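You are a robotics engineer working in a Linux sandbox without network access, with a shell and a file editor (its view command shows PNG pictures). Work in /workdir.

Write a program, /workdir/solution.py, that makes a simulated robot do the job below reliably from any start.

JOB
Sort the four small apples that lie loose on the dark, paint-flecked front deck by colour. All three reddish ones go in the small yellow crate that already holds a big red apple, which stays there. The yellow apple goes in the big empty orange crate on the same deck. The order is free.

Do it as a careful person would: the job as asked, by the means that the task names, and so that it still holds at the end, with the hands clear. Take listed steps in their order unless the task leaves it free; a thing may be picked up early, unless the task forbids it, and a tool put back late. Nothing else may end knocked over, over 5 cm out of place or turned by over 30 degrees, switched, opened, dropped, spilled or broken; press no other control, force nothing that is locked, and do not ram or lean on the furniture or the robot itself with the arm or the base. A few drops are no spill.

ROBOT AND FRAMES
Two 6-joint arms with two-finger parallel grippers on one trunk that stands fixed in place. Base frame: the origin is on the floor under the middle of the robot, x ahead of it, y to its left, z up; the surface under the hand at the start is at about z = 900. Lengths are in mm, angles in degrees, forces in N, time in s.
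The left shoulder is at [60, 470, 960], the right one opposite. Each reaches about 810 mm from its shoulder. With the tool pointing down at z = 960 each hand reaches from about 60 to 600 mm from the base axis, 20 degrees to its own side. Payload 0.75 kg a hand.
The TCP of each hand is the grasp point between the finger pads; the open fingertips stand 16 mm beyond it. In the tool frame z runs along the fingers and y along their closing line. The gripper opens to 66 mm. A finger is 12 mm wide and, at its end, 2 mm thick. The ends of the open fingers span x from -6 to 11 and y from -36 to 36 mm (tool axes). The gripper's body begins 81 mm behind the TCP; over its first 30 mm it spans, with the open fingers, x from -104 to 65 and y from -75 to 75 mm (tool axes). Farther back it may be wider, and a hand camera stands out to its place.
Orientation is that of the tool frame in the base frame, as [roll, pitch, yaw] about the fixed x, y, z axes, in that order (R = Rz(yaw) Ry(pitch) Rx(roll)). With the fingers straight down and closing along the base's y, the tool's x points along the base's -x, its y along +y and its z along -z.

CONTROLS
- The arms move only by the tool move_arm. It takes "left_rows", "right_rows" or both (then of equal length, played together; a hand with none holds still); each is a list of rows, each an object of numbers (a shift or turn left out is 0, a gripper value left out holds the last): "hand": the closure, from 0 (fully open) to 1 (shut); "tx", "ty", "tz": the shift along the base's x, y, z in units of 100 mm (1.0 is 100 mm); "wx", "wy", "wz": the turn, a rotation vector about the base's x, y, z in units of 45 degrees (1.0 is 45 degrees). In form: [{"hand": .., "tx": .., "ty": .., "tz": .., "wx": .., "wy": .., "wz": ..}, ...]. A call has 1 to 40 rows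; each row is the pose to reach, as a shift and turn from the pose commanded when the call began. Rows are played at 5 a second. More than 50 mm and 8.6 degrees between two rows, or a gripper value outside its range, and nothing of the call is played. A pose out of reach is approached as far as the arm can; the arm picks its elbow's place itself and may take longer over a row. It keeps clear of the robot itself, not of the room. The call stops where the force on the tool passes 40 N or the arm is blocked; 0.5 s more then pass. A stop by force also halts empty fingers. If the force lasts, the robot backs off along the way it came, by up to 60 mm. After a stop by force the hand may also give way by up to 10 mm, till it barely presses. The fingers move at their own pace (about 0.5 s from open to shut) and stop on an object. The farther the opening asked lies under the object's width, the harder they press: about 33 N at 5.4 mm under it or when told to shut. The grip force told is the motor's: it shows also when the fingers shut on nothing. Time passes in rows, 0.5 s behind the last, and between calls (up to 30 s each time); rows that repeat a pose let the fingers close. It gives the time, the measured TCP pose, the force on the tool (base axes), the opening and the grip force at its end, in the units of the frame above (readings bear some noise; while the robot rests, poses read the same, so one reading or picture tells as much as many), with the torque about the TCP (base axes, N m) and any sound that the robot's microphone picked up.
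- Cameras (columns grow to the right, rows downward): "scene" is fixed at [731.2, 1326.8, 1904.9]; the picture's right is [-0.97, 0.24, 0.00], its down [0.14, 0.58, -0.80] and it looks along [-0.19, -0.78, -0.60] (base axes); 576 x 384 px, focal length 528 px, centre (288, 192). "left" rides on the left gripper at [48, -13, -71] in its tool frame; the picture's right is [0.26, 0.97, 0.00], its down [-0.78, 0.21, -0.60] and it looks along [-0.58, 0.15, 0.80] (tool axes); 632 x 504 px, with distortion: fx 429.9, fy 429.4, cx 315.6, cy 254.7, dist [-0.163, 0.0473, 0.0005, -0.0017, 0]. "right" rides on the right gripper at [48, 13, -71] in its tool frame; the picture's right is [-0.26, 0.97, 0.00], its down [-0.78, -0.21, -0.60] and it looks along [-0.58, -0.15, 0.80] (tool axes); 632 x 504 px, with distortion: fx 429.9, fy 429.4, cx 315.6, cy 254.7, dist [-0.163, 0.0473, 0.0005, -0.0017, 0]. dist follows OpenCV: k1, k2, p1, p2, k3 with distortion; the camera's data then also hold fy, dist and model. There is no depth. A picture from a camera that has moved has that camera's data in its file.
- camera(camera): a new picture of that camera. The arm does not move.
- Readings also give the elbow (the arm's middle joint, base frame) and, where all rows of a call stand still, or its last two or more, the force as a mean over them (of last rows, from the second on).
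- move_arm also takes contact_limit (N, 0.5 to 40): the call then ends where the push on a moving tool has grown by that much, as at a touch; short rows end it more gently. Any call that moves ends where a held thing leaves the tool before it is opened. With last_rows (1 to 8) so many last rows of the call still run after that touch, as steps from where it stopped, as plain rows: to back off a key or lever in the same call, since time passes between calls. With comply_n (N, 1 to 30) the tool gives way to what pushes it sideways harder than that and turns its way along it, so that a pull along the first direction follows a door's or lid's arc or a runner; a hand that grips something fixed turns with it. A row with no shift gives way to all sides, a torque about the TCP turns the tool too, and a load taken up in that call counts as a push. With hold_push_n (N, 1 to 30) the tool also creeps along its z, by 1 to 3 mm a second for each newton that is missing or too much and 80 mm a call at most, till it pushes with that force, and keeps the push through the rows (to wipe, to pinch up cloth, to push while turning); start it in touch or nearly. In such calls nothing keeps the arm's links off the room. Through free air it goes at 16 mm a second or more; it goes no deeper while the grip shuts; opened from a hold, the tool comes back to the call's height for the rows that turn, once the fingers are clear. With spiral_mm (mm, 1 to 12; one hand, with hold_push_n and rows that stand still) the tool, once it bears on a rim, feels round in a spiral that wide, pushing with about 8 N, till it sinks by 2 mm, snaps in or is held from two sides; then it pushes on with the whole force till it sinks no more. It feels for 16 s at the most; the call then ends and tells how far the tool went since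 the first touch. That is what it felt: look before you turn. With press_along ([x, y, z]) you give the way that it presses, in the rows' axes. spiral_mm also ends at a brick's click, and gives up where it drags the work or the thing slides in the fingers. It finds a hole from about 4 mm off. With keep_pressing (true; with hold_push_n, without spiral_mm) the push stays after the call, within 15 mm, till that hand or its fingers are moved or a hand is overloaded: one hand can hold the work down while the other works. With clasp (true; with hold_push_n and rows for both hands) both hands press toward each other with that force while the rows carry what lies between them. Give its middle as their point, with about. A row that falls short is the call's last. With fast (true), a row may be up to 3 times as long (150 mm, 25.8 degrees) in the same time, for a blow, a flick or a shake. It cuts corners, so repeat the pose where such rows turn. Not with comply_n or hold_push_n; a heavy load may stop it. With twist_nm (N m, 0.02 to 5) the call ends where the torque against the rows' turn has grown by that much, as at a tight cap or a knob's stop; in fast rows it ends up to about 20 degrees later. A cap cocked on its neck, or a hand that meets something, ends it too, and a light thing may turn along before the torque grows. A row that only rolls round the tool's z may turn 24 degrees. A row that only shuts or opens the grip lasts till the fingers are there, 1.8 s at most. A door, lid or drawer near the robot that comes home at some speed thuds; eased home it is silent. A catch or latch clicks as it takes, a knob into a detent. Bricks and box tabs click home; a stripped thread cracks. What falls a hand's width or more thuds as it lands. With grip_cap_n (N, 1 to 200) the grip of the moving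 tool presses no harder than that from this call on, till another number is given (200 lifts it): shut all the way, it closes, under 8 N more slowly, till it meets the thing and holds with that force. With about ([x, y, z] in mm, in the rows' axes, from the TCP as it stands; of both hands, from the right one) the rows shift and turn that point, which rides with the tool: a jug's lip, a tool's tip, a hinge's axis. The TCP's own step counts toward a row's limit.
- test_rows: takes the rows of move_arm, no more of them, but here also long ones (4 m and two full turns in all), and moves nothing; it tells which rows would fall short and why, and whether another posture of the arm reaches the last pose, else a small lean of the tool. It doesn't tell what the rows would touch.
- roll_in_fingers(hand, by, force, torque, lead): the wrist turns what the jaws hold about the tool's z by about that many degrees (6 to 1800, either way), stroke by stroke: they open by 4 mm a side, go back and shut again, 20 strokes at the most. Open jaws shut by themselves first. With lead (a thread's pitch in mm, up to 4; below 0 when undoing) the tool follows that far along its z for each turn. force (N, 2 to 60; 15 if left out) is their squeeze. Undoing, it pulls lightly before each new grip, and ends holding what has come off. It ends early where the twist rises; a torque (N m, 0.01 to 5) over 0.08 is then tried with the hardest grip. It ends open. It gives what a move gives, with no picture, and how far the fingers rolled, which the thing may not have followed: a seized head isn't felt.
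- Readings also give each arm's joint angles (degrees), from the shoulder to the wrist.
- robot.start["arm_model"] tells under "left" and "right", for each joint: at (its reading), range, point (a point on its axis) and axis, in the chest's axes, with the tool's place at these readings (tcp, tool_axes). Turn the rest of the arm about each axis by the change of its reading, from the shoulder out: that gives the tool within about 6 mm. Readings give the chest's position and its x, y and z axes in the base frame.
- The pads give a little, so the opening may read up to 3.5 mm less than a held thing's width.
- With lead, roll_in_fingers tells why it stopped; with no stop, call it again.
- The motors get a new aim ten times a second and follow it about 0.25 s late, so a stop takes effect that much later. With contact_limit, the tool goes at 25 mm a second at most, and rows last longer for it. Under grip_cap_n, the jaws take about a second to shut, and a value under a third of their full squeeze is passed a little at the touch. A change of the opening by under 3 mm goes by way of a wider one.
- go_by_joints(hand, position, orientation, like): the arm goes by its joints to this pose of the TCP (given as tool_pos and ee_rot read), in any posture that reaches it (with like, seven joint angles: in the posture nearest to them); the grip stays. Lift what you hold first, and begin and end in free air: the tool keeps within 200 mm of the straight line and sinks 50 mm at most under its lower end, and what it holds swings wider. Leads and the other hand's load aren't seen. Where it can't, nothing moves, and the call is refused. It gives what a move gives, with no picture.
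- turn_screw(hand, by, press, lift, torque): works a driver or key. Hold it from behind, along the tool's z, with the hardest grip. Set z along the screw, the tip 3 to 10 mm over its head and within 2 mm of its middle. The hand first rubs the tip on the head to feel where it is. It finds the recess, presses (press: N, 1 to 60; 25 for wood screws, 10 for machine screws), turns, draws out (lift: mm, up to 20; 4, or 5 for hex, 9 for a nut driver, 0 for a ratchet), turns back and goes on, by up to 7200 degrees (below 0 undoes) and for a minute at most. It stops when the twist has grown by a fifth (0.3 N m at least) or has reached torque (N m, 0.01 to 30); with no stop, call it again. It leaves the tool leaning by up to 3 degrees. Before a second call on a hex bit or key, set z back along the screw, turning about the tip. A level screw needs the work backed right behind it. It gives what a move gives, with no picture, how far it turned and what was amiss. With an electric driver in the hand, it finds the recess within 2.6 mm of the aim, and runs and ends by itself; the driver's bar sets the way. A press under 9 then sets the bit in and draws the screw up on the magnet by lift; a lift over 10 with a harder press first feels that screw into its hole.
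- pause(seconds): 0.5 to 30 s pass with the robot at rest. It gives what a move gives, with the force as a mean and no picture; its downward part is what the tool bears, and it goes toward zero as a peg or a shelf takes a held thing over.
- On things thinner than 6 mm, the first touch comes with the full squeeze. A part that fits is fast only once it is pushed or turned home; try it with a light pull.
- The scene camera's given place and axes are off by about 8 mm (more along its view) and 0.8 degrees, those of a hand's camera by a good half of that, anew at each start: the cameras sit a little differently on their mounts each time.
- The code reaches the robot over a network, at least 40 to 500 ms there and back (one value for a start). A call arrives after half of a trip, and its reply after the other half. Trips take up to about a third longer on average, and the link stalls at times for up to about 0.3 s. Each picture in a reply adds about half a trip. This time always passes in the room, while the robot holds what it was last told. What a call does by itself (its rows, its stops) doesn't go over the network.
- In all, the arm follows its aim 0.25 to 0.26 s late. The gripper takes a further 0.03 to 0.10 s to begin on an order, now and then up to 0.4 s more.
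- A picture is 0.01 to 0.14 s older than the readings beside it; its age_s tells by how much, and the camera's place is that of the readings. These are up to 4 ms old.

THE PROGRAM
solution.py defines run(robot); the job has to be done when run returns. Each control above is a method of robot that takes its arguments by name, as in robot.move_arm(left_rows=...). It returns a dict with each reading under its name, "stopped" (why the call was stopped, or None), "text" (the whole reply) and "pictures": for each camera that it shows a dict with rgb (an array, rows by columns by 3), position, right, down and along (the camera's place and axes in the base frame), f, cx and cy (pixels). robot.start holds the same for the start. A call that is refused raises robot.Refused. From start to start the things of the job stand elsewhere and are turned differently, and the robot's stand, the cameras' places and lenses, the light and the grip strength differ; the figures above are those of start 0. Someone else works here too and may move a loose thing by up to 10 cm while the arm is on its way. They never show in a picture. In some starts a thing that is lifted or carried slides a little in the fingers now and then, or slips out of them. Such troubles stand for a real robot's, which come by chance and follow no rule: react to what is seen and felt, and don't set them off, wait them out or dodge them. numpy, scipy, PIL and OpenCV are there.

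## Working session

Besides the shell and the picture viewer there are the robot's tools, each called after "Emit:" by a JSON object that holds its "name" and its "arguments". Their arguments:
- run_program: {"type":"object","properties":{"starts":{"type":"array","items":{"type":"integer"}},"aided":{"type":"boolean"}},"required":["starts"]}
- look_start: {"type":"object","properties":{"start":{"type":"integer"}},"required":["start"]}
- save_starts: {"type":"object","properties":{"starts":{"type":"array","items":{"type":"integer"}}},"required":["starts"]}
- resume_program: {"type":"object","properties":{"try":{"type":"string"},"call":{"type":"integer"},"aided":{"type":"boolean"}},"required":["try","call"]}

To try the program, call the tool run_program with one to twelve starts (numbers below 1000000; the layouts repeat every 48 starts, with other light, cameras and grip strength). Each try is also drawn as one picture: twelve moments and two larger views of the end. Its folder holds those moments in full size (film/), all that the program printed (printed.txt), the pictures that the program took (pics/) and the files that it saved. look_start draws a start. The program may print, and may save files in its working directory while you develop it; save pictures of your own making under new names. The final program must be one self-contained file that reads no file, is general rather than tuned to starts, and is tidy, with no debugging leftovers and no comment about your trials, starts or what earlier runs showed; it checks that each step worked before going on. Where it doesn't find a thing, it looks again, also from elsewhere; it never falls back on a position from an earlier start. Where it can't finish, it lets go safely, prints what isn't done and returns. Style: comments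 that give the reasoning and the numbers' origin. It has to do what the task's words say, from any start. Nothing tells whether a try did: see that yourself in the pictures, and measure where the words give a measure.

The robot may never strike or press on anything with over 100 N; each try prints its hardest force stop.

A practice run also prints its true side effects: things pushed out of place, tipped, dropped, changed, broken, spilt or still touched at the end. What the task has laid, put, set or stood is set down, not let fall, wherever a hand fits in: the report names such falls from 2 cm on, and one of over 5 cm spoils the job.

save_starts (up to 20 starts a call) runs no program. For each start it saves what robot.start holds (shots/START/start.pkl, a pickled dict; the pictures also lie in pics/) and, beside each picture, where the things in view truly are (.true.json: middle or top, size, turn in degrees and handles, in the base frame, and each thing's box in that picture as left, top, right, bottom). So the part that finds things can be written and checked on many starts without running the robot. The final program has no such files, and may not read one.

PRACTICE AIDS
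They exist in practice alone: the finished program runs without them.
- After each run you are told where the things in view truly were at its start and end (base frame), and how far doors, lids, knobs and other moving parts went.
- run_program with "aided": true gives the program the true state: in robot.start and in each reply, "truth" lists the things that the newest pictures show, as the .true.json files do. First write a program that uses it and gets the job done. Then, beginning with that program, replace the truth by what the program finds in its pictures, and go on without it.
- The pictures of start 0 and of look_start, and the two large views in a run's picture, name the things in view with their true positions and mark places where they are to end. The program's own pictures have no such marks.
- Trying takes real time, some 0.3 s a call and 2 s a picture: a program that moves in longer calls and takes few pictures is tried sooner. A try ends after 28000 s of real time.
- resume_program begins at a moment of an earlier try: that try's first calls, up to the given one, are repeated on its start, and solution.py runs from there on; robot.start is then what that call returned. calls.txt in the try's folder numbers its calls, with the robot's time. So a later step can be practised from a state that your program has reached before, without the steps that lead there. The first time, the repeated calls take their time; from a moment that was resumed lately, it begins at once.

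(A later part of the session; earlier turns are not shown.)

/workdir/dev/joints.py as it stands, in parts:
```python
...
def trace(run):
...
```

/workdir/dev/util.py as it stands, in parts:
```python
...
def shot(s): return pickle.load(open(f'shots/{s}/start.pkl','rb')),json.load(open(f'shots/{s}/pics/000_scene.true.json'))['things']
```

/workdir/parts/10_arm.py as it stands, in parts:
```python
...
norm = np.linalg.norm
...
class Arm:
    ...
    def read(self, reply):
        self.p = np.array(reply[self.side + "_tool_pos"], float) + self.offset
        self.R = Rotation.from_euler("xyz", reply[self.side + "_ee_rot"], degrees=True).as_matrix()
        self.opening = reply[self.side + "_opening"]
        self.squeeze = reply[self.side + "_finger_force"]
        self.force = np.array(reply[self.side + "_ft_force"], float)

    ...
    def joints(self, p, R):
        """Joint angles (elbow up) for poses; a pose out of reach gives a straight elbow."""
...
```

```bash
cd /workdir && cat build.sh && cat dev/debug.py dev/logger.py dev/load.py && cat dev/models.py && ls runs && ls runs/* | head -60
```

```text
#!/bin/bash
cd /workdir
if [ "$1" = final ]; then cat parts/*.py | grep -v '^ *DBG(' > solution.py; else cat parts/*.py dev/logger.py dev/debug.py $1 > solution.py; fi
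python -m py_compile solution.py


_run = run
_state = {}
def _truth():
    T = {}
    for n, k, o in _state['r'].log:
        for t in o.get('truth') or []: T[t['size'][0]] = t
    return T
def DBG(*a, apple=None, narrow=None, held=None, crate=None, note=None, ev=None, crates=None):
    if note is not None: note.ev = ev; return
    if a == ('',): return
    a = list(a); T = _truth()
    if T and crates: a += ['TRUE'] + [np.r_[T[c.half[0] * 2]['centre'][:2] - c.fit[:2], (T[c.half[0] * 2]['yaw'] - c.fit[2] + 90) % 180 - 90] for c in crates if c.half[0] * 2 in T]
    if T and apple is not None:
        t = min(T.values(), key=lambda t: norm(t['centre'] - apple.centre)); a += ['TRUE', t['size'][0], t['centre'] - apple.centre, 'narrow@%.0f' % ((np.degrees(np.arctan2(narrow[1], narrow[0])) - t['yaw']) % 180)]
    if T and held is not None:
        t = min([t for t in T.values() if t['size'][0] < 70], key=lambda t: norm(t['centre'] - held)); c = T[crate.half[0] * 2]
        yaw = crate.fit[2] + (c['yaw'] - crate.fit[2] + 90) % 180 - 90
        a += ['RELERR', about(Z, crate.fit[2] - yaw) @ (t['centre'] - np.r_[c['centre'][:2], 0]) + np.r_[crate.fit[:2], 0] - held, 'tilt', t['tilt']]
    print('#%d' % (len(_state['r'].log) - 1), *['%.1f' % x if isinstance(x, float) else x for x in a], file=_state['f'], flush=True)
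def run(robot):
    r = _state['r'] = Logged(robot); _state['f'] = open('dbg.txt', 'w'); views = []; na = Job.note_apples
    def note(s, v, *a, **k):
        views.append((v.picture, v.eye, v.axes, np.packbits(v.free), [c.fit for c in s.crates], list(_truth().values()), len(r.log) - 1)); return na(s, v, *a, **k)
    Job.note_apples = note; vi = View.__init__
    def init(s, p, *a): vi(s, p, *a); s.picture = p
    View.__init__ = init; t0 = _time.time()
    try: _run(r)
    finally:
        _pk.dump((r.log, views), open('log.pkl', 'wb')); Job.note_apples = na; View.__init__ = vi; DBG('real time', _time.time() - t0)


import pickle as _pk, time as _time
np.set_printoptions(suppress=True, precision=1, linewidth=200)
class Logged:
    def __init__(s, r): s._r = r; s.start = r.start; s.Refused = r.Refused; s.log = [('start', {}, r.start)]
    def __getattr__(s, n):
        def f(**k):
            o = getattr(s._r, n)(**k); s.log.append((n, k, o)); return o
        return f
    def save(s): _pk.dump(s.log, open('log.pkl', 'wb'))
import sys,glob,time;sys.path.insert(0,'/workdir/dev')
import util
from util import pics,grid,shot,pickle,json
for _f in sorted(glob.glob('/workdir/parts/*.py')): exec(compile(open(_f).read(),_f,'exec'))
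np.set_printoptions(suppress=True,precision=1,linewidth=200)
def DBG(*a,note=None,ev=None,**k):
    if note is not None:note.ev=ev
class Fake:
    Refused=KeyError
    def __init__(s,start): s.start=start
def from_truth(T):
    C={'yellow':Crate('yellow',.48,345,245,85.7),'orange':Crate('orange',.275,490,345,101.5)};A=[]
    for t in T:
        if 'crate' in t['name']: C['yellow' if 'yellow' in t['name'] else 'orange'].fit=np.array([*t['centre'][:2],t['yaw']],float)
    for t in T:
        if 'apple' in t['name']:
            c=np.array(t['centre']);a=Apple([c[0],c[1],np.mean(t['size'])/2],next((k for k in C.values() if k.fit is not None and k.outside(c)<0),None),'big' if t['size'][0]>75 else 'yellow' if t['size'][0]==58 else 'red');a.t=t;A.append(a)
    return C,sorted(A,key=lambda a:a.fit[1])
def show(v,things,sc=1):
    im=cv2.resize(np.ascontiguousarray((v.rgb[...,::-1]+np.array([70,0,0])*~v.free[...,None]).clip(0,255).astype('u1')),None,fx=sc,fy=sc)
    for t in things:
        if t.fit is None: continue
        for q in (v.project(t.place(t.fit,t.outline(t.fit,v.eye,96 if isinstance(t,Crate) else 32)[0]))+.5)*sc-.5: cv2.circle(im,tuple(q.round().astype(int)),1,{'red':(0,255,0),'yellow':(255,255,0),'big':(255,255,255)}.get(t.colour,(255,0,255)),-1)
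    return im
def views_of(run):
    log,vs=pickle.load(open(f'/workdir/runs/{run}/log.pkl','rb'));out=[]
    for pic,eye,axes,free,fits,T,n in vs:
        v=View(pic,eye,axes);v.free=np.unpackbits(free)[:v.free.size].reshape(v.free.shape)>0
        C=[Crate('yellow',.48,345,245,85.7),Crate('orange',.275,490,345,101.5)]
        for c,f in zip(C,fits):c.fit=f
        v.C=C;v.T=T;v.n=n;v.is_scene=v.free.shape[0]==384;v.wobble=.003 if v.is_scene else .018;out.append(v)
    return log,out
__name__='x'
exec(open('/workdir/dev/joints.py').read())
d,_=shot(0);ARM={h:Arm(Fake(d),h) for h in('left','right')};O=np.zeros((3,3));I=np.eye(3)
def basis(s):
    J=jac(ARM[s['h']],s['q']).T*np.array([1000*np.pi/180]*3+[1]*3)[:,None];Wa=about(Z,s['q'][0]);Fo=Wa@about(Y,s['q'][1]+s['q'][2])@about(Z,s['q'][3])
    return dict(j=J*3,jr=J*np.array([0,0,0,3,3,3])[:,None],bt=np.r_[I,O]*5,br=np.r_[O,I]*3,wr=np.r_[O,s['W']]*4,wt=np.r_[s['W'],O]*5,tt=np.r_[s['R'],O]*4,tr=np.r_[O,s['R']]*1,at=np.r_[Wa,O]*5,ar=np.r_[O,Wa]*3,sag=J[:,1:5]*J[2,1:5]*.3,ft=np.r_[Fo,O]*5)
D=[]
for f in sorted(glob.glob('/tmp/info_*.pkl')):
    S=pickle.load(open(f,'rb'))
    for s in S:s['B']=basis(s)
    for h in('right','left'):D.append((f[10:-4],h,[s for s in S if s['h']==h]))
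def fit(S,keys):
    n=sum(S[0]['B'][k].shape[1] for k in keys);groups=[];last=None
    for s in S:
        if s['held'] and not last:groups.append([])
        if s['held']:groups[-1].append(s)
        last=s['held']
    N=n+3*len(groups);A=[];b=[]
    for s in S:
        s['M']=np.hstack([s['B'][k] for k in keys]);A.append(np.pad(s['J']@s['M'],[(0,0),(0,N-n)]));b.append(s['b'])
    nv=sum(map(len,b));floor=sum(np.linalg.lstsq(np.r_[s['J'],np.eye(6)/30],np.r_[s['b'],np.zeros(6)])[1].sum() for s in S)
    for g,G in enumerate(groups):
        for s in G:
            a=np.zeros((3,N));a[:,:n]=s['M'][:3];a[:,n+3*g:n+3*g+3]=s['R'];A.append(a);b.append(s['held'][1]-s['p'])
    nh=sum(map(len,b));A.append(np.diag(np.r_[np.ones(n),np.tile([1/8,1/1.5,1/8],len(groups))]));b.append(np.zeros(N))
    A=np.vstack(A);b=np.concatenate(b);x=np.linalg.lstsq(A,b)[0];r=A@x-b
    return x,(r[:nv]**2).sum()-floor,(r[nv:nh]**2).sum(),(r[nh:]**2).sum(),np.linalg.slogdet(A.T@A)[1]
for _,_,S in D:
    for it in range(40):
        x=fit(S,'j+wr+bt+tr+sag+wt'.split('+'))[0]
        ex=[((s['J']@s['M']@x[:s['M'].shape[1]]-s['b'])**2).sum()-np.linalg.lstsq(np.r_[s['J'],np.eye(6)/30],np.r_[s['b'],np.zeros(6)])[1].sum() for s in S]
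        if max(ex)<25:break
        s=S[np.argmax(ex)];s['J']=s['J']*0;s['b']=s['b']*0
if len(sys.argv)>1:
  for keys in sys.argv[1:]:
    R=np.array([fit(S,keys.split('+'))[1:] for _,_,S in D]);print(keys.ljust(22),R.sum(0).round(),int(R.sum()),R.sum(1).astype(int))

  for keys in sys.argv[-2:]:
    for n,h,S in D:x=fit(S,keys.split('+'))[0];print(n,h,(x[:S[0]['M'].shape[1]]*np.concatenate([dict(j=[3]*6,bt=[5]*3,sag=[1]*4,tr=[1]*3,br=[3]*3,wr=[4]*3,tt=[4]*3)[k] for k in keys.split('+')])))
002_start0
003_start0
003_start1
003_start5
003_start6
004_start0
004_start2
004_start5
005_start2
006_start2
006_start5
007_start2
008_start2
009_start1
009_start11
009_start13
009_start15
009_start19
009_start4
009_start6
009_start9
runs/002_start0:
calls.txt
film
film.png
log.pkl
pics
printed.txt
solution.py

runs/003_start0:
bundle.pkl
calls.txt
film
film.png
fit.pkl
log.pkl
pics
printed.txt
solution.py

runs/003_start1:
bundle.pkl
calls.txt
film
film.png
fit.pkl
log.pkl
pics
printed.txt
solution.py

runs/003_start5:
bundle.pkl
calls.txt
film
film.png
fit.pkl
log.pkl
pics
printed.txt
solution.py

runs/003_start6:
bundle.pkl
calls.txt
film
film.png
fit.pkl
log.pkl
pics
printed.txt
solution.py

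runs/004_start0:
calls.txt
film
film.png
log.pkl
pics
printed.txt
```

```bash
cd /workdir && cat dev/design.py dev/infos.py dev/joints.py dev/dettest.py dev/coltest.py
```

```text
__name__='x'
exec(open('/workdir/dev/joints.py').read())
O=np.zeros((3,3));I=np.eye(3);rng=np.random.default_rng(0)
def M(arm,p,R): return np.hstack([jac(arm,arm.joints(p,R)).T*np.array([1000*np.pi/180]*3+[1]*3)[:,None],np.r_[I,O],np.r_[O,R]])
def setup(s):
    d,T=shot(s);job=Job(Fake(d));C,A=from_truth(T);job.crates=list(C.values());return d,job,job.arms[1],A
def info(job,arm,d,A,p,R):
    v=job.hand_view(arm,d['pictures']['right'],(p,R));m=M(arm,p,R);N=12+6+2*len(A);rows=[np.zeros((1,N))]
    for k,c in enumerate(job.crates):
        l,o=c.outline(c.fit,v.eye);P=c.place(c.fit,l);ok=v.sees(P)&(P[:,0]<830);t=np.cross(c.place(c.fit,l+o)-P,Z);n=unit(np.cross(t,P-v.eye));sc=430/norm(P-v.eye,axis=1)
        a=np.zeros((len(P),N));a[:,:12]=np.c_[n,np.cross(P-p,n)*np.pi/180]@m;a[:,12+3*k:15+3*k]=-np.c_[n[:,:2],np.cross(P-c.fit,n)[:,2]*np.pi/180]
        rows.append((a*.5/np.hypot(.6/sc,.8)[:,None])[ok])
    for k,b in enumerate(A):
        if v.sees(b.place(b.fit,b.outline(b.fit,v.eye)[0]),job.crates).mean()<.7:continue
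        u=unit(b.centre-v.eye);P=(I-np.outer(u,u))/2;a=np.zeros((3,N));a[:,:12]=P@np.c_[I,np.cross(I,b.centre-p).T*np.pi/180]@m;a[:,18+2*k:20+2*k]=-P[:,:2];rows.append(a)
    a=np.vstack(rows);return a.T@a
def problem(job,arm,A):
    c=job.crates[0];N=18+2*len(A);H=np.diag(1/np.r_[1,.6,1,2.5,2,3,5,4,4,.45,.45,.45,[12,12,1]*2,[12]*(2*len(A))]**2);mid=np.r_[c.fit[:2],935];G=[]
    pn=mid-[150,0,-100];a=np.zeros((3,N));a[:,:12]=M(arm,pn,arm.attitude(pn,10.,0.,0.))[:3]/5;H+=a.T@a
    for _ in range(40):
        p=mid+rng.uniform([-60,-90,0],[30,60,0]);R=arm.attitude(p,arm.least_lean(p)+rng.uniform(-5,10),rng.uniform(-20,20),0.);g=np.zeros((3,N));g[:,:12]=M(arm,p,R)[:3];g[:2,12:14]=-np.eye(2);G.append(g)
    G=np.array(G);return H,lambda H:np.sqrt(np.einsum('nij,jk,nik->i',G,np.linalg.inv(H),G)/40)
if len(sys.argv)>1:
  for s in map(int,sys.argv[1:]):
    d,job,arm,A=setup(s);H0,err=problem(job,arm,A);c=job.crates[0];mid=np.r_[c.fit[:2],950];loose=np.median([a.centre for a in A if a.colour=='red'],0)
    print(s,'prior',err(H0),'present',err(H0+sum(info(job,arm,d,A,*plan_look(arm,pt,300,job.level(pt),sl)) for pt,sl in((loose,60),(mid,60),(.7*mid+.3*loose,15)))))
    p=rng.uniform([300,-400,1020],[780,100,1250],(20000,3));v=rng.uniform([-20,-40,-175],[80,40,175],(20000,3));R=arm.attitude(p,*v.T);ok=np.nonzero((strain(arm,p,R)<3)&(arm.joints(p,R)[:,2]>48)&(clearance(arm,p,R,[],1010)>6))[0][:500]
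    Hs=[info(job,arm,d,A,p[i],R[i]) for i in ok];H=H0
    for n in range(7):
        k=np.argmin([norm(err(H+h)) for h in Hs]);H=H+Hs[k];i=ok[k];ax=R[i]@arm.lens_axes[2];e=p[i]+R[i]@arm.lens
        print('  ',n+1,err(H),'tcp-mid',(p[i]-mid).round(),'att',v[i].round(),'q',arm.joints(p[i],R[i]).round(),'aim',(e+ax*(950-e[2])/ax[2]-mid)[:2].round())
    print('   random 6:',np.median([err(H0+sum(Hs[k] for k in rng.choice(len(Hs),6))) for _ in range(50)],0))
__name__='x'
exec(open('/workdir/dev/truecal.py').read())
import os
for run in sys.argv[1:]:
    job,A,S,log=hand_shots(run);cal=np.array(open(f'runs/{run}/dbg.txt').readline().split('[')[1].split(']')[0].split(),float).reshape(2,6);out=[]
    for h,e0 in zip(('right','left'),cal):
        for s in S[h][:60]:
            e=e0.copy();V=lambda e:s['v'].shifted(e[:3],s['W']@e[3:],s['p'])
            AP=[a for a in s['A'] if a.t['centre'][2]<950 and norm(a.centre-s['p'])>25 and a.crate is None]
            V(e).mark_fruit(s['C']);v=V(e);v.mark_fruit(s['C']);s['v'].fruit=v.fruit
            for reach in(20,10,5,3):
                F=[(c,edges(V(e),c,reach)) for c in s['C']];F=[f for f in F if len(f[1][0])>4]
                res=lambda e:np.concatenate([np.zeros(1)]+[.5*misfit(V(e),c,c.fit,f,reach/2) for c,f in F])
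                r=least_squares(lambda e:np.r_[res(e),(e-e0)/[8,8,8,2,2,2]],e);e=r.x
            M=np.eye(6);M[3:,3:]=s['W'];J=r.jac[:-6]@M.T;b=J@(M@e)-r.fun[:-6];Js,bs=[J],[b]
            for a in AP: # direction to the outline's middle
                true=np.array(a.t['centre'],float);a.fit[2]+=1.5;v=V(e)
                if skin_evidence(v,a,a.fit[None],s['C'])[0][0]<.8:continue
                settle([v],a,(14,8,4,3),[20,20,3],s['C'])
                if rim_evidence(v,a,a.fit[None],s['C'],2)[0][0]<.7:continue
                true[2]+={58:0,60:3,61:3,66:0}[a.t['size'][0]]
                u=unit(a.centre-v.eye);P=(np.eye(3)-np.outer(u,u))/2.;Ja=P@np.c_[np.eye(3),np.cross(np.eye(3),a.centre-s['p']).T*np.pi/180]
                Js.append(Ja);bs.append(Ja@(M@e)+P@(true-a.centre))
            held=None
            if 40<s['op']<65:
                t=min([t for t in s['T'] if t['size'][0]<70],key=lambda t:norm(t['centre']-s['p']));held=(t['size'][0],np.array(t['centre'],float))
            out.append(dict(h=h,i=s['i'],p=s['p'],R=s['R'],q=s['q'],W=s['W'],J=np.vstack(Js),b=np.concatenate(bs),held=held,op=s['op']))
    pickle.dump(out,open(f'/tmp/info_{run}.pkl','wb'))
exec(open('/workdir/dev/load.py').read())
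def jac(arm,q):
    p,R=arm.pose(q);J=[]
    for e in np.eye(6)*.01:
        p1,R1=arm.pose(q+e);J.append(np.r_[(p1-p)/1000/np.radians(.01),turn_between(R,R1)/.01])
    return np.array(J)
def trace(run):
    log=pickle.load(open(f'/workdir/runs/{run}/log.pkl','rb'))[0];A={h:Arm(Fake(log[0][2]),h) for h in('left','right')};out=[]
    for i,(n,k,o) in enumerate(log):
        if n=='go_by_joints':a=A[k['hand']];a.command=np.array(k['position']),Rotation.from_euler('xyz',k['orientation'],degrees=True).as_matrix();a.read(o)
        if n!='move_arm':continue
        h='left' if 'left_rows' in k else 'right';a=A[h];p0,R0=a.command;q0=a.joints(a.p,a.R);c0=a.joints(p0,R0)
        rows=[(p0+100*np.array([r['tx'],r['ty'],r['tz']]),turn(45*np.array([r['wx'],r['wy'],r['wz']]))@R0) for r in k[h+'_rows']]
        a.read(o);q=a.joints(a.p,a.R);a.command=(a.p,a.R) if o['stopped'] else rows[-1]
        out.append(dict(i=i,h=h,q0=q0,c0=c0,q=q,c=a.joints(*rows[-1]),rows=[a.joints(*r) for r in rows],F=a.force,tau=jac(a,q)@np.r_[a.force,o[h+'_moment']],stop=o['stopped'],reach=norm((a.p-a.shoulder)[:2]),qr=np.delete(o[h+'_joint angles'],2)*[-a.sign,1,1,-a.sign,1,-a.sign],p=a.p))
    return out
if __name__=='__main__':
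    np.set_printoptions(precision=2)
    for t in trace(sys.argv[1]):
        if int(sys.argv[2])<=t['i']<=int(sys.argv[3]):
            j=[1,2,4];print(t['i'],len(t['rows']),'q',t['q'][j],'dq',(t['q']-t['q0'])[j],'dc',(t['c']-t['c0'])[j],'q-c',(t['q']-t['c'])[j],'tau',t['tau'][j],'F %.0f z %.0f'%(norm(t['F']),t['p'][2]),'STOP' if t['stop'] else '')
exec(open('/workdir/dev/load.py').read())
def check(v,C,T,tag,verbose=False):
    t0=time.time();F=find_apples(v,C);dt=time.time()-t0;_,A=from_truth(T);bad=False;used=set()
    for a in F:
        b=min(A,key=lambda b:norm(b.fit[:2]-a.fit[:2]));e=a.fit-b.fit
        wrong=norm(e)>(40 if v.is_scene else 15) or a.colour!=b.colour;bad|=wrong
        if not wrong:used.add(id(b))
        if wrong or verbose:print(tag,'WRONG' if wrong else 'ok',a.colour,a.crate and a.crate.colour,b.t['size'][0],e,(a.ev*100).round(),'doubt %.1f'%a.doubt)
    for b in A:
        if id(b) not in used and b.t['centre'][2]<950:
            b.crate=next((c for c in C if c.outside(b.fit)<0),None);vis=skin_evidence(v,b,b.fit[None],C)[0][0]
            if vis>.6:bad=True;print(tag,'MISS',b.t['size'][0],b.crate and b.crate.colour,'%.2f'%vis)
    return F,bad,dt
if __name__=='__main__':
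    ims=[];ts=[]
    for run in sys.argv[1:]:
        if run=='scenes':
            for s in range(20):
                d,T=shot(s);C,A=from_truth(T);v=View(d['pictures']['scene']);v.is_scene=True;C=list(C.values())
                for h in('left','right'):v.hide(Arm(Fake(d),h).limbs())
                for c in C:c.fit,sh=find_crate([v],c,[*FIELD,(0,200)])
                F,bad,dt=check(v,C,T,'S%d'%s);ts.append(dt)
                if bad:ims.append(cv2.resize(show(v,C+F),(632,504)))
            continue
        for v in views_of(run)[1]:
            F,bad,dt=check(v,v.C,v.T,'%s#%d%s'%(run,v.n,'s' if v.is_scene else 'h'));ts.append(dt)
            if bad:ims.append(cv2.putText(cv2.resize(show(v,v.C+F),(632,504)),'%s#%d'%(run,v.n),(5,20),0,.6,(255,255,255),2))
    print('time',np.mean(ts),np.max(ts),len(ts))
    if ims:cv2.imwrite('g.png',grid(ims[:9],3))
exec(open('/workdir/dev/load.py').read())
# colour statistics of apples, with the discs fitted from the truth
rows=[]
for run in sys.argv[1:]:
    for v in views_of(run)[1]:
        _,A=from_truth(v.T);v.mark_fruit(v.C)
        for b in A:
            if b.t['centre'][2]>950: continue
            b.crate=next((c for c in v.C if c.outside(b.fit)<0),None);b.fit[2]+=1.5
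            if skin_evidence(v,b,b.fit[None],v.C)[0][0]<.5: continue
            settle([v],b,(10,5,3),[10,10,1.5],v.C);e,bare=np.ravel(rim_evidence(v,b,b.fit[None],v.C,2))
            if e<max(.35,1.5*bare): continue
            m=v.cover(b.centre[None],.92*b.radius)&v.warm&v.free
            if m.sum()<20: continue
            uv=v.project(b.centre);r=int(b.radius*v.focal[0]/norm(b.centre-v.eye)*1.3)
            crop=cv2.resize(cv2.getRectSubPix(v.rgb,(2*r,2*r),tuple(uv)),(100,100)).astype('u1')
            k=np.random.choice(m.sum(),min(m.sum(),1500),replace=False)
            rows.append((run,v.n,v.is_scene,b.t['size'][0],b.crate and b.crate.colour,v.rgb[m][k],v.fruit[m][k],crop,e,norm(b.centre-v.eye),angle(v.eye-b.centre,Z),b.radius))
pickle.dump(rows,open('/tmp/col.pkl','wb'));print(len(rows))
```

View /workdir/start0/pics/000_scene.png

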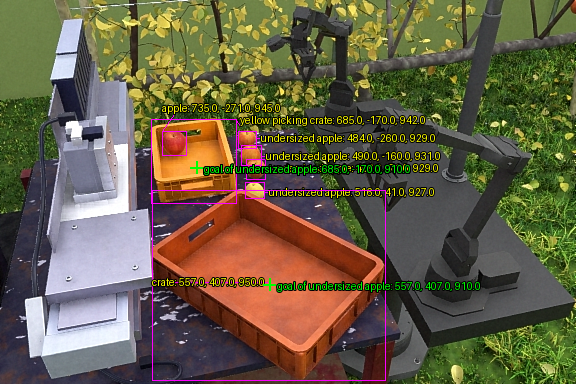

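```bash
cd /workdir && cat > /tmp/stops.py <<'E'
exec(open('/workdir/dev/load.py').read())
for run in ('009_start1','009_start4','009_start6'):
    log=pickle.load(open(f'runs/{run}/log.pkl','rb'))[0]
    for i,(n,k,o) in enumerate(log):
        if o.get('stopped'):
            print(run,i,n,o['stopped']); print('   ',[l for l in o['text'].split('\n') if not l.startswith(('left','right','chest','time','truth'))][:4])
            for j in range(i-1,i+3):
                oo=log[j][2]; print('     ',j,log[j][0],oo.get('right_tool_pos'),oo.get('right_ft_force'),oo.get('right_joint angles'),oo.get('right_opening'))
print([k for k in log[-1][2]]); print([[k for k in o] for n,_,o in log if n=='camera'][0])
for s in range(20):
    d,T=shot(s); print(s,d['chest position'],d['chest axes'],d['right_tool_pos'],d['left_tool_pos'])
print(d['arm_model']['right'])
E
python /tmp/stops.py | cut -c1-600
```

```text
009_start1 74 move_arm stopped in row 3 (right hand): the force on the tool passed its limit at 40 N (the readings are from after the stop); the commanded pose is now the measured one
    ['stops so far: 1, the hardest at 40 N', 'stopped in row 3 (right hand): the force on the tool passed its limit at 40 N (the readings are from after the stop); the commanded pose is now the measured one']
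      73 move_arm [744.8, -168.3, 935.9] [-24.3, -11.7, 0.5] [24.7, 58.2, 0.0, 34.8, -6.3, 32.8, 17.8] 65.9
      74 move_arm [743.6, -169.5, 949.1] [-31.8, -16.2, -2.1] [24.7, 56.7, 0.0, 35.7, -6.5, 32.7, 17.8] 65.9
      75 camera None None None None
      76 go_by_joints [742.9, -169.9, 939.6] [-18.5, -8.4, 0.8] [24.7, 57.2, 0.0, 35.9, -6.5, 32.8, 17.8] 65.9
009_start1 77 move_arm stopped in row 3 (right hand): the force on the tool passed its limit at 40 N (the readings are from after the stop); the commanded pose is now the measured one
    ['stops so far: 2, the hardest at 40 N', 'stopped in row 3 (right hand): the force on the tool passed its limit at 40 N (the readings are from after the stop); the commanded pose is now the measured one']
      76 go_by_joints [742.9, -169.9, 939.6] [-18.5, -8.4, 0.8] [24.7, 57.2, 0.0, 35.9, -6.5, 32.8, 17.8] 65.9
      77 move_arm [741.5, -171.3, 953.1] [-27.3, -12.3, -1.4] [24.7, 55.5, 0.0, 37.1, -6.8, 32.6, 17.9] 65.9
      78 camera None None None None
      79 go_by_joints [741.2, -171.4, 947.6] [4.6, 3.3, 6.0] [24.7, 55.9, 0.0, 37.0, -6.8, 32.8, 17.9] 65.9
009_start1 80 move_arm stopped in row 3 (right hand): the force on the tool passed its limit at 40 N (the readings are from after the stop); the commanded pose is now the measured one
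    ['stops so far: 3, the hardest at 40 N', 'stopped in row 3 (right hand): the force on the tool passed its limit at 40 N (the readings are from after the stop); the commanded pose is now the measured one']
      79 go_by_joints [741.2, -171.4, 947.6] [4.6, 3.3, 6.0] [24.7, 55.9, 0.0, 37.0, -6.8, 32.8, 17.9] 65.9
      80 move_arm [739.9, -171.9, 964.6] [-8.0, -3.8, 2.1] [24.7, 54.1, 0.0, 38.0, -6.9, 32.5, 18.1] 65.9
      81 go_by_joints [739.0, -172.3, 955.2] [7.3, 3.4, 5.8] [24.7, 54.6, 0.0, 38.3, -7.0, 32.7, 18.1] 65.9
      82 move_arm [712.9, -212.3, 1076.8] [31.8, 13.4, 5.2] [21.9, 40.0, 0.0, 42.9, -1.9, 41.1, 57.8] 65.9
009_start4 105 move_arm stopped in row 1 (right hand): the force on the tool passed its limit at 40 N (the readings are from after the stop); the commanded pose is now the measured one
    ['stops so far: 1, the hardest at 40 N', 'stopped in row 1 (right hand): the force on the tool passed its limit at 40 N (the readings are from after the stop); the commanded pose is now the measured one']
      104 move_arm [765.2, -159.2, 975.3] [31.9, 15.8, -2.6] [24.9, 58.8, 0.0, 33.4, -12.3, 21.4, 3.1] 57.3
      105 move_arm [763.8, -158.3, 973.8] [-8.9, -5.5, -1.8] [24.9, 58.5, 0.0, 34.1, -11.5, 21.1, 2.2] 65.9
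      106 camera None None None None
      107 go_by_joints [763.6, -158.4, 965.2] [-7.2, -4.5, 2.8] [25.0, 59.0, 0.0, 34.2, -11.5, 21.2, 2.3] 65.9
009_start6 76 move_arm stopped in row 6 (right hand): the force on the tool passed its limit at 40 N (the readings are from after the stop); the commanded pose is now the measured one
    ['stops so far: 1, the hardest at 40 N', 'stopped in row 6 (right hand): the force on the tool passed its limit at 40 N (the readings are from after the stop); the commanded pose is now the measured one']
      75 move_arm [751.0, -220.7, 926.6] [6.2, 3.1, 6.0] [21.9, 56.9, 0.0, 36.7, -12.7, 37.5, 24.5] 66.0
      76 move_arm [751.9, -223.3, 967.2] [6.1, 2.8, 2.4] [21.6, 53.7, 0.0, 36.7, -12.1, 37.9, 23.9] 66.0
      77 camera None None None None
      78 go_by_joints [751.4, -224.1, 960.5] [-3.6, -0.5, 4.1] [21.6, 53.9, 0.0, 37.3, -12.3, 37.6, 24.0] 66.0
['stopped', 'text', 'taken', 'truth', 'pictures']
['stopped', 'text', 'taken', 'truth', 'pictures']
0 [0.2, 0.2, 960.0] [[1.0, 0.0, 0.0], [0.0, 1.0, 0.0], [0.0, 0.0, 1.0]] [301.6, -186.4, 1187.0] [300.9, 470.5, 1185.1]
1 [0.0, -0.0, 960.0] [[1.0, 0.0, 0.0], [0.0, 1.0, 0.0], [0.0, 0.0, 1.0]] [255.0, -139.1, 1187.0] [300.9, 470.2, 1183.1]
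2 [0.1, 0.1, 960.1] [[1.0, 0.0, 0.0], [0.0, 1.0, 0.0], [0.0, 0.0, 1.0]] [299.9, -188.9, 1187.8] [300.7, 470.1, 1183.6]
3 [0.1, -0.0, 960.0] [[1.0, 0.0, 0.0], [0.0, 1.0, 0.0], [0.0, 0.0, 1.0]] [256.6, -135.1, 1187.0] [300.4, 470.5, 1183.3]
4 [0.0, -0.0, 960.0] [[1.0, 0.0004, 0.0], [-0.0004, 1.0, 0.0], [0.0, 0.0, 1.0]] [284.8, -211.6, 1187.1] [300.5, 470.2, 1184.7]
5 [0.2, 0.1, 960.0] [[1.0, 0.0, 0.0], [0.0, 1.0, 0.0], [0.0, 0.0, 1.0]] [275.0, -223.3, 1187.9] [300.2, 470.5, 1184.5]
6 [0.1, 0.0, 960.1] [[1.0, 0.0, 0.0], [0.0, 1.0, 0.0], [0.0, 0.0, 1.0]] [289.5, -204.2, 1187.6] [301.2, 470.2, 1186.4]
7 [0.0, 0.1, 959.9] [[1.0, 0.0004, 0.0], [-0.0004, 1.0, 0.0], [0.0, 0.0, 1.0]] [289.8, -204.3, 1187.6] [300.3, 469.9, 1183.9]
8 [-0.0, -0.1, 960.0] [[1.0, 0.0, 0.0], [0.0, 1.0, 0.0], [0.0, 0.0, 1.0]] [296.3, -195.0, 1187.7] [300.6, 470.1, 1184.5]
9 [-0.1, -0.1, 960.1] [[1.0, 0.0, 0.0], [0.0, 1.0, 0.0], [0.0, 0.0, 1.0]] [300.5, -469.9, 1158.4] [262.3, 124.6, 1186.7]
10 [-0.1, 0.1, 960.0] [[1.0, 0.0, 0.0], [0.0, 1.0, 0.0], [0.0, 0.0, 1.0]] [252.6, -142.3, 1186.8] [268.6, 111.1, 1185.6]
11 [0.1, -0.1, 960.0] [[1.0, 0.0, 0.0], [0.0, 1.0, 0.0], [0.0, 0.0, 1.0]] [262.1, -125.1, 1186.6] [300.6, 469.5, 1185.0]
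12 [-0.0, 0.0, 960.0] [[1.0, 0.0, 0.0], [0.0, 1.0, 0.0], [0.0, 0.0, 1.0]] [303.9, -182.8, 1187.0] [300.4, 470.8, 1184.3]
13 [0.0, 0.0, 959.9] [[1.0, 0.0, 0.0], [0.0, 1.0, 0.0], [0.0, 0.0, 1.0]] [260.3, -127.5, 1186.3] [261.1, 127.8, 1186.2]
14 [-0.1, 0.1, 959.9] [[1.0, 0.0, 0.0], [0.0, 1.0, 0.0], [0.0, 0.0, 1.0]] [306.5, -177.8, 1186.7] [300.9, 469.7, 1186.8]
15 [-0.0, -0.0, 960.0] [[1.0, 0.0, 0.0], [0.0, 1.0, 0.0], [0.0, 0.0, 1.0]] [267.6, -112.3, 1186.5] [265.2, 117.2, 1186.7]
16 [-0.1, 0.0, 960.0] [[1.0, 0.0004, 0.0], [-0.0004, 1.0, 0.0], [0.0, 0.0, 1.0]] [311.5, -279.4, 1188.5] [300.6, 470.3, 1184.6]
17 [-0.1, -0.1, 960.0] [[1.0, 0.0, 0.0], [0.0, 1.0, 0.0], [0.0, 0.0, 1.0]] [300.2, -470.3, 1158.0] [300.1, 470.3, 1157.9]
18 [-0.1, -0.1, 959.9] [[1.0, 0.0, 0.0], [0.0, 1.0, 0.0], [0.0, 0.0, 1.0]] [268.0, -111.1, 1185.6] [300.2, 469.6, 1184.9]
19 [0.1, 0.0, 959.9] [[1.0, 0.0, 0.0], [0.0, 1.0, 0.0], [0.0, 0.0, 1.0]] [300.7, -470.4, 1158.7] [253.8, 141.2, 1187.0]
{'at': [-0.02, -19.26, 0.0, 90.72, -0.09, 108.92, -0.2], 'range': [[-175.0, 175.0], [-104.0, 70.0], [0.0, 0.0], [2.0, 178.0], [-175.0, 175.0], [-105.0, 126.0], [-175.0, 175.0]], 'point': [[60.0, -470.0, -48.1], [60.0, -470.0, 0.0], [60.0, -470.0, 0.0], [17.3, -470.0, 302.9], [206.9, -470.1, 366.4], [301.7, -470.1, 398.2], [301.0, -470.3, 293.5]], 'axis': [[0.0, 0.0, 1.0], [0.0004, 1.0, 0.0], [0.0, 0.0, 0.0], [0.0004, 1.0, 0.0], [0.9481, -0.0004, 0.318], [0.0009, 1.0, -0.0015], [-0.0065, -0.0015, -1.0]], 'slides': [False, False, False, False, False, False, False], 'tcp': [300.5, -470.4, 198.5],
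```

```bash
cd /workdir && cat > /tmp/creep.py <<'E'
__name__='x'
exec(open('/workdir/dev/joints.py').read())
np.set_printoptions(precision=2)
for run in ('009_start1','009_start4','009_start6','009_start11','009_start15'):
    T=trace(run)
    for a,b in zip(T,T[1:]):
        if a['h']==b['h'] and len(b['rows'])==1 and norm(b['c']-b['c0'])<1e-3 and a['q'][2]<60:
            print(run,b['i'],a['qr'],'creep',b['qr']-a['qr'],'lag',a['qr']-a['c'],'last',a['rows'][-1]-a['rows'][-2])
E
python /tmp/creep.py
```

```text
009_start1 32 [-43.6  42.7  54.8   2.2  58.7  -5. ] creep [ 0.1  0.1  0.  -0.4 -0.6  0. ] lag [-0.07  0.76  0.15  0.09  0.97  0.15] last [ 0.02  1.01 -0.62 -0.   -0.38  0.01]
009_start1 73 [24.6 57.4 34.7 -6.1 32.6 17.6] creep [ 0.1  0.8  0.1 -0.2  0.2  0.2] lag [-0.04 -0.26  0.43 -0.19  0.    0.2 ] last [ 0.01  0.32  0.    0.06 -0.04 -0.05]
009_start1 120 [  23.8   51.1   37.3  -20.1   66.3 -153.3] creep [ 0.   0.4 -0.1  0.1  0.5 -0.1] lag [-0.06  0.14  0.35  0.12 -0.42 -0.11] last [-0.    0.28  0.21 -0.04 -0.1   0.05]
009_start1 122 [  24.3   48.5   35.6  -20.6   67.6 -152.9] creep [ 0.  -0.4  0.7  0.  -0.4  0.2] lag [-0.03  2.71  0.96 -0.14 -0.21  0.23] last [ 0.08 -0.41 -0.31 -0.07  0.16  0.03]Traceback (most recent call last):
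  File "/tmp/creep.py", line 8, in <module>
    print(run,b['i'],a['qr'],'creep',b['qr']-a['qr'],'lag',a['qr']-a['c'],'last',a['rows'][-1]-a['rows'][-2])
                                                                                               ~~~~~~~~~^^^^
IndexError: list index out of range
```

```bash
cd /workdir && sed -i "s/and a\['q'\]\[2\]<60:/and a['q'][2]<75 and len(a['rows'])>1:/" /tmp/creep.py && python /tmp/creep.py
```

```text
009_start1 32 [-43.6  42.7  54.8   2.2  58.7  -5. ] creep [ 0.1  0.1  0.  -0.4 -0.6  0. ] lag [-0.07  0.76  0.15  0.09  0.97  0.15] last [ 0.02  1.01 -0.62 -0.   -0.38  0.01]
009_start1 42 [ 6.2 31.7 73.9  1.5 47.9 -3.4] creep [0.  0.1 0.  0.3 0.  0. ] lag [-0.    0.1   0.67 -0.01 -0.03  0.22] last [ 0.03  0.53 -0.1  -0.01  0.09 -0.01]
009_start1 73 [24.6 57.4 34.7 -6.1 32.6 17.6] creep [ 0.1  0.8  0.1 -0.2  0.2  0.2] lag [-0.04 -0.26  0.43 -0.19  0.    0.2 ] last [ 0.01  0.32  0.    0.06 -0.04 -0.05]
009_start1 111 [  40.8   33.5   68.2  -21.8   66.3 -117.7] creep [ 0.   0.1  0.1 -0.3 -0.1  0.3] lag [ 0.12 -0.03 -0.23  0.42  0.19 -0.3 ] last [-0.26  0.51  0.22 -0.06 -0.78  0.04]
009_start1 120 [  23.8   51.1   37.3  -20.1   66.3 -153.3] creep [ 0.   0.4 -0.1  0.1  0.5 -0.1] lag [-0.06  0.14  0.35  0.12 -0.42 -0.11] last [-0.    0.28  0.21 -0.04 -0.1   0.05]
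009_start1 122 [  24.3   48.5   35.6  -20.6   67.6 -152.9] creep [ 0.  -0.4  0.7  0.  -0.4  0.2] lag [-0.03  2.71  0.96 -0.14 -0.21  0.23] last [ 0.08 -0.41 -0.31 -0.07  0.16  0.03]
009_start1 150 [  24.    50.8   38.2    1.4   56.6 -161.3] creep [ 0.   0.  -0.1 -0.2 -0.1  0. ] lag [0.02 0.86 0.39 0.02 0.2  0.2 ] last [ 0.01  0.51 -0.23 -0.02  0.15 -0.04]
009_start4 33 [-54.   43.3  52.7  -0.3  62.   -9. ] creep [ 0.   0.4 -0.8 -0.1  0.4  0. ] lag [-0.05  0.33  1.27 -0.03 -0.07  0.08] last [ 0.04  0.93 -0.47 -0.02 -0.45  0.05]
009_start4 42 [-22.5  33.9  68.7  -3.5  53.9  -1.5] creep [ 0.   0.4 -0.3  0.   0.4  0. ] lag [-0.05  0.04  0.67 -0.11 -0.01  0.09] last [ 0.04  0.48 -0.12  0.03 -0.13 -0.03]
009_start4 66 [ 42.7  33.1  65.8   1.6  85.3 -22.8] creep [ 0.   0.   0.   0.  -0.1  0. ] lag [-0.2   0.44 -0.3  -0.04  0.36  0.02] last [ 0.03  0.    0.95  0.   -0.99 -0.  ]
009_start4 76 [25.  50.8 33.1 -3.6 80.2 58.7] creep [ 0.   1.5 -1.4  0.   1.   0. ] lag [ 0.02 -0.28  0.56  0.14  0.   -0.2 ] last [-0.02  0.57 -0.22  0.01  0.09  0.04]
009_start4 102 [24.5 61.  33.  -9.8 21.1  0.5] creep [ 0.   1.3  0.  -0.6  0.3  0.7] lag [ 0.14 -0.28 -1.   -0.    0.16 -0.18] last [-0.06  0.21  0.31 -0.17 -0.34  0.19]
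009_start4 104 [ 24.8  59.   33.3 -11.4  21.6   2.1] creep [ 0.1 -0.2  0.1 -0.9 -0.2  1. ] lag [-0.14  3.53  0.11 -0.03  0.35 -0.2 ] last [ 0.07 -0.49 -0.   -0.19  0.01  0.2 ]
009_start4 131 [49.4 41.2 53.9 -2.2 68.6  2.6] creep [ 0.   0.4 -0.3  0.   0.1  0. ] lag [-0.12 -0.04  0.68 -0.09 -0.02 -0.02] last [ 0.03  0.36 -0.    0.   -0.05  0.01]
009_start4 153 [-49.8  46.7  46.6  -6.2  62.9   3.8] creep [ 0.   0.2 -0.5  0.  -0.1  0. ] lag [ 0.02  0.82  0.43 -0.35  0.57  0.13] last [-0.02  0.83 -0.56 -0.01 -0.27  0.01]
009_start6 35 [-52.8  51.2  42.5  11.   51.9 -11.1] creep [ 0.1  0.3 -0.8 -0.3  0.6  0.3] lag [-0.18  0.55  0.76  0.27  0.23 -0.43] last [ 0.09  1.42 -1.57 -0.09  0.13  0.15]
009_start6 75 [ 21.9  56.4  36.3 -12.6  37.6  24.5] creep [ 0.   0.5  0.4 -0.1 -0.1  0. ] lag [ 0.02 -0.07 -0.4   0.13  0.36 -0.01] last [-0.02  0.32  0.13 -0.05 -0.08  0.01]
009_start6 99 [17.2 52.6 37.3 18.4 59.3 42.5] creep [ 0.  -0.2  0.1  0.4 -0.3  0. ] lag [-0.17  0.63  0.63 -0.08  0.27 -0.28] last [ 0.06  0.41 -0.19 -0.04  0.04  0.11]
009_start6 127 [  21.8   50.3   38.9  -20.1   73.  -135.3] creep [ 0.   0.8 -1.2  0.   0.8 -0.1] lag [ 0.06 -0.01  0.99 -0.08 -0.25  0.14] last [-0.05  0.57 -0.32 -0.    0.1  -0.1 ]
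009_start6 129 [  21.9   48.3   36.3  -20.5   74.4 -135.5] creep [ 0.  -0.6  0.3  0.  -0.4  0.1] lag [-0.09  3.8  -0.3  -0.08  0.4  -0.14] last [ 0.03 -0.57 -0.12 -0.07  0.04  0.01]
009_start11 31 [-39.8  38.6  58.9  -2.9  73.3  -1. ] creep [ 0.   0.   0.1  0.  -0.1  0. ] lag [ 0.06  0.58 -0.16  0.07  0.29  0.16] last [-0.01  0.51  0.39 -0.01 -0.9   0.04]
009_start11 71 [ 31.3  59.4  34.  -22.6  32.4  18.6] creep [ 0.   0.4  0.4 -0.3 -0.2  1.3] lag [ 0.05 -0.02 -0.85  0.45  0.09 -0.67] last [-0.02  0.2   0.2  -0.08 -0.02  0.09]
009_start11 99 [  28.8   53.8   35.5    7.5   54.7 -162.9] creep [ 0.1  0.3 -0.6  0.1  0.5  0.2] lag [-0.14  0.61  0.54 -0.19 -0.11  0.04] last [ 0.07  0.33  0.    0.03 -0.22 -0.07]
009_start11 117 [32.4 34.3 68.  21.6 75.2 84. ] creep [ 0.   0.1  0.1  0.  -0.1  0. ] lag [-0.19  0.04  0.37 -0.3   0.04 -0.06] last [ 0.3   0.27  0.64  0.07 -0.96 -0.06]
009_start11 129 [  31.1   53.5   33.1  -23.4   70.4 -146.6] creep [-0.1  0.7 -0.1  0.1  0.   0.1] lag [ 0.12 -0.36 -0.58 -0.2   0.33 -0.16] last [-0.05  0.36  0.08  0.01 -0.16 -0.05]
009_start11 131 [  31.3   52.2   29.8  -23.7   72.  -146.8] creep [ 0.  -0.2  0.   0.1  0.   0. ] lag [-0.06  3.76 -0.6  -0.02  0.61 -0.23] last [ 0.06 -0.44 -0.26 -0.07  0.13 -0.  ]
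009_start15 34 [ -37.1   42.4   51.7   -1.4   79.9 -148.1] creep [ 0.1  0.1  0.1 -0.1 -0.4  0. ] lag [ 0.05  0.38 -0.36  0.    0.48  0.11] last [-0.03  0.35  0.64 -0.   -0.99 -0.01]
009_start15 74 [28.5 58.3 34.6 -9.8 31.5 15.3] creep [ 0.   0.   0.2  0.  -0.3  0.1] lag [ 0.08  0.86 -0.37 -0.48  0.46  0.42] last [-0.02  0.24  0.    0.17  0.05 -0.17]
009_start15 91 [47.  43.1 52.5 -4.3 58.6 37.1] creep [ 0.   0.   0.   0.1 -0.6 -0.1] lag [ 0.15  0.72  0.33 -0.08  0.82  0.09] last [-0.04  0.81 -0.56  0.01 -0.25 -0.03]
009_start15 100 [22.3 54.2 34.5 32.  62.1 12.4] creep [ 0.   0.   0.2  0.1 -0.2 -0.4] lag [-0.27 -0.16  1.31  0.03 -0.11 -0.96] last [ 0.07  0.47 -0.11 -0.   -0.05 -0.05]
009_start15 128 [  26.7   51.6   35.8  -12.4   63.1 -140.7] creep [ 0.   0.   0.  -0.1  0.   0.2] lag [ 0.02  0.21 -0.09  0.22 -0.09  0.1 ] last [-0.06  0.44 -0.   -0.06 -0.16  0.12]
009_start15 130 [  26.4   46.1   39.1  -12.3   61.6 -140.8] creep [ 0.   0.   0.  -0.2  0.   0.3] lag [ 0.14  2.5   0.74  0.23 -0.19 -0.15] last [-0.07 -0.77  0.39 -0.01 -0.19 -0.03]
```

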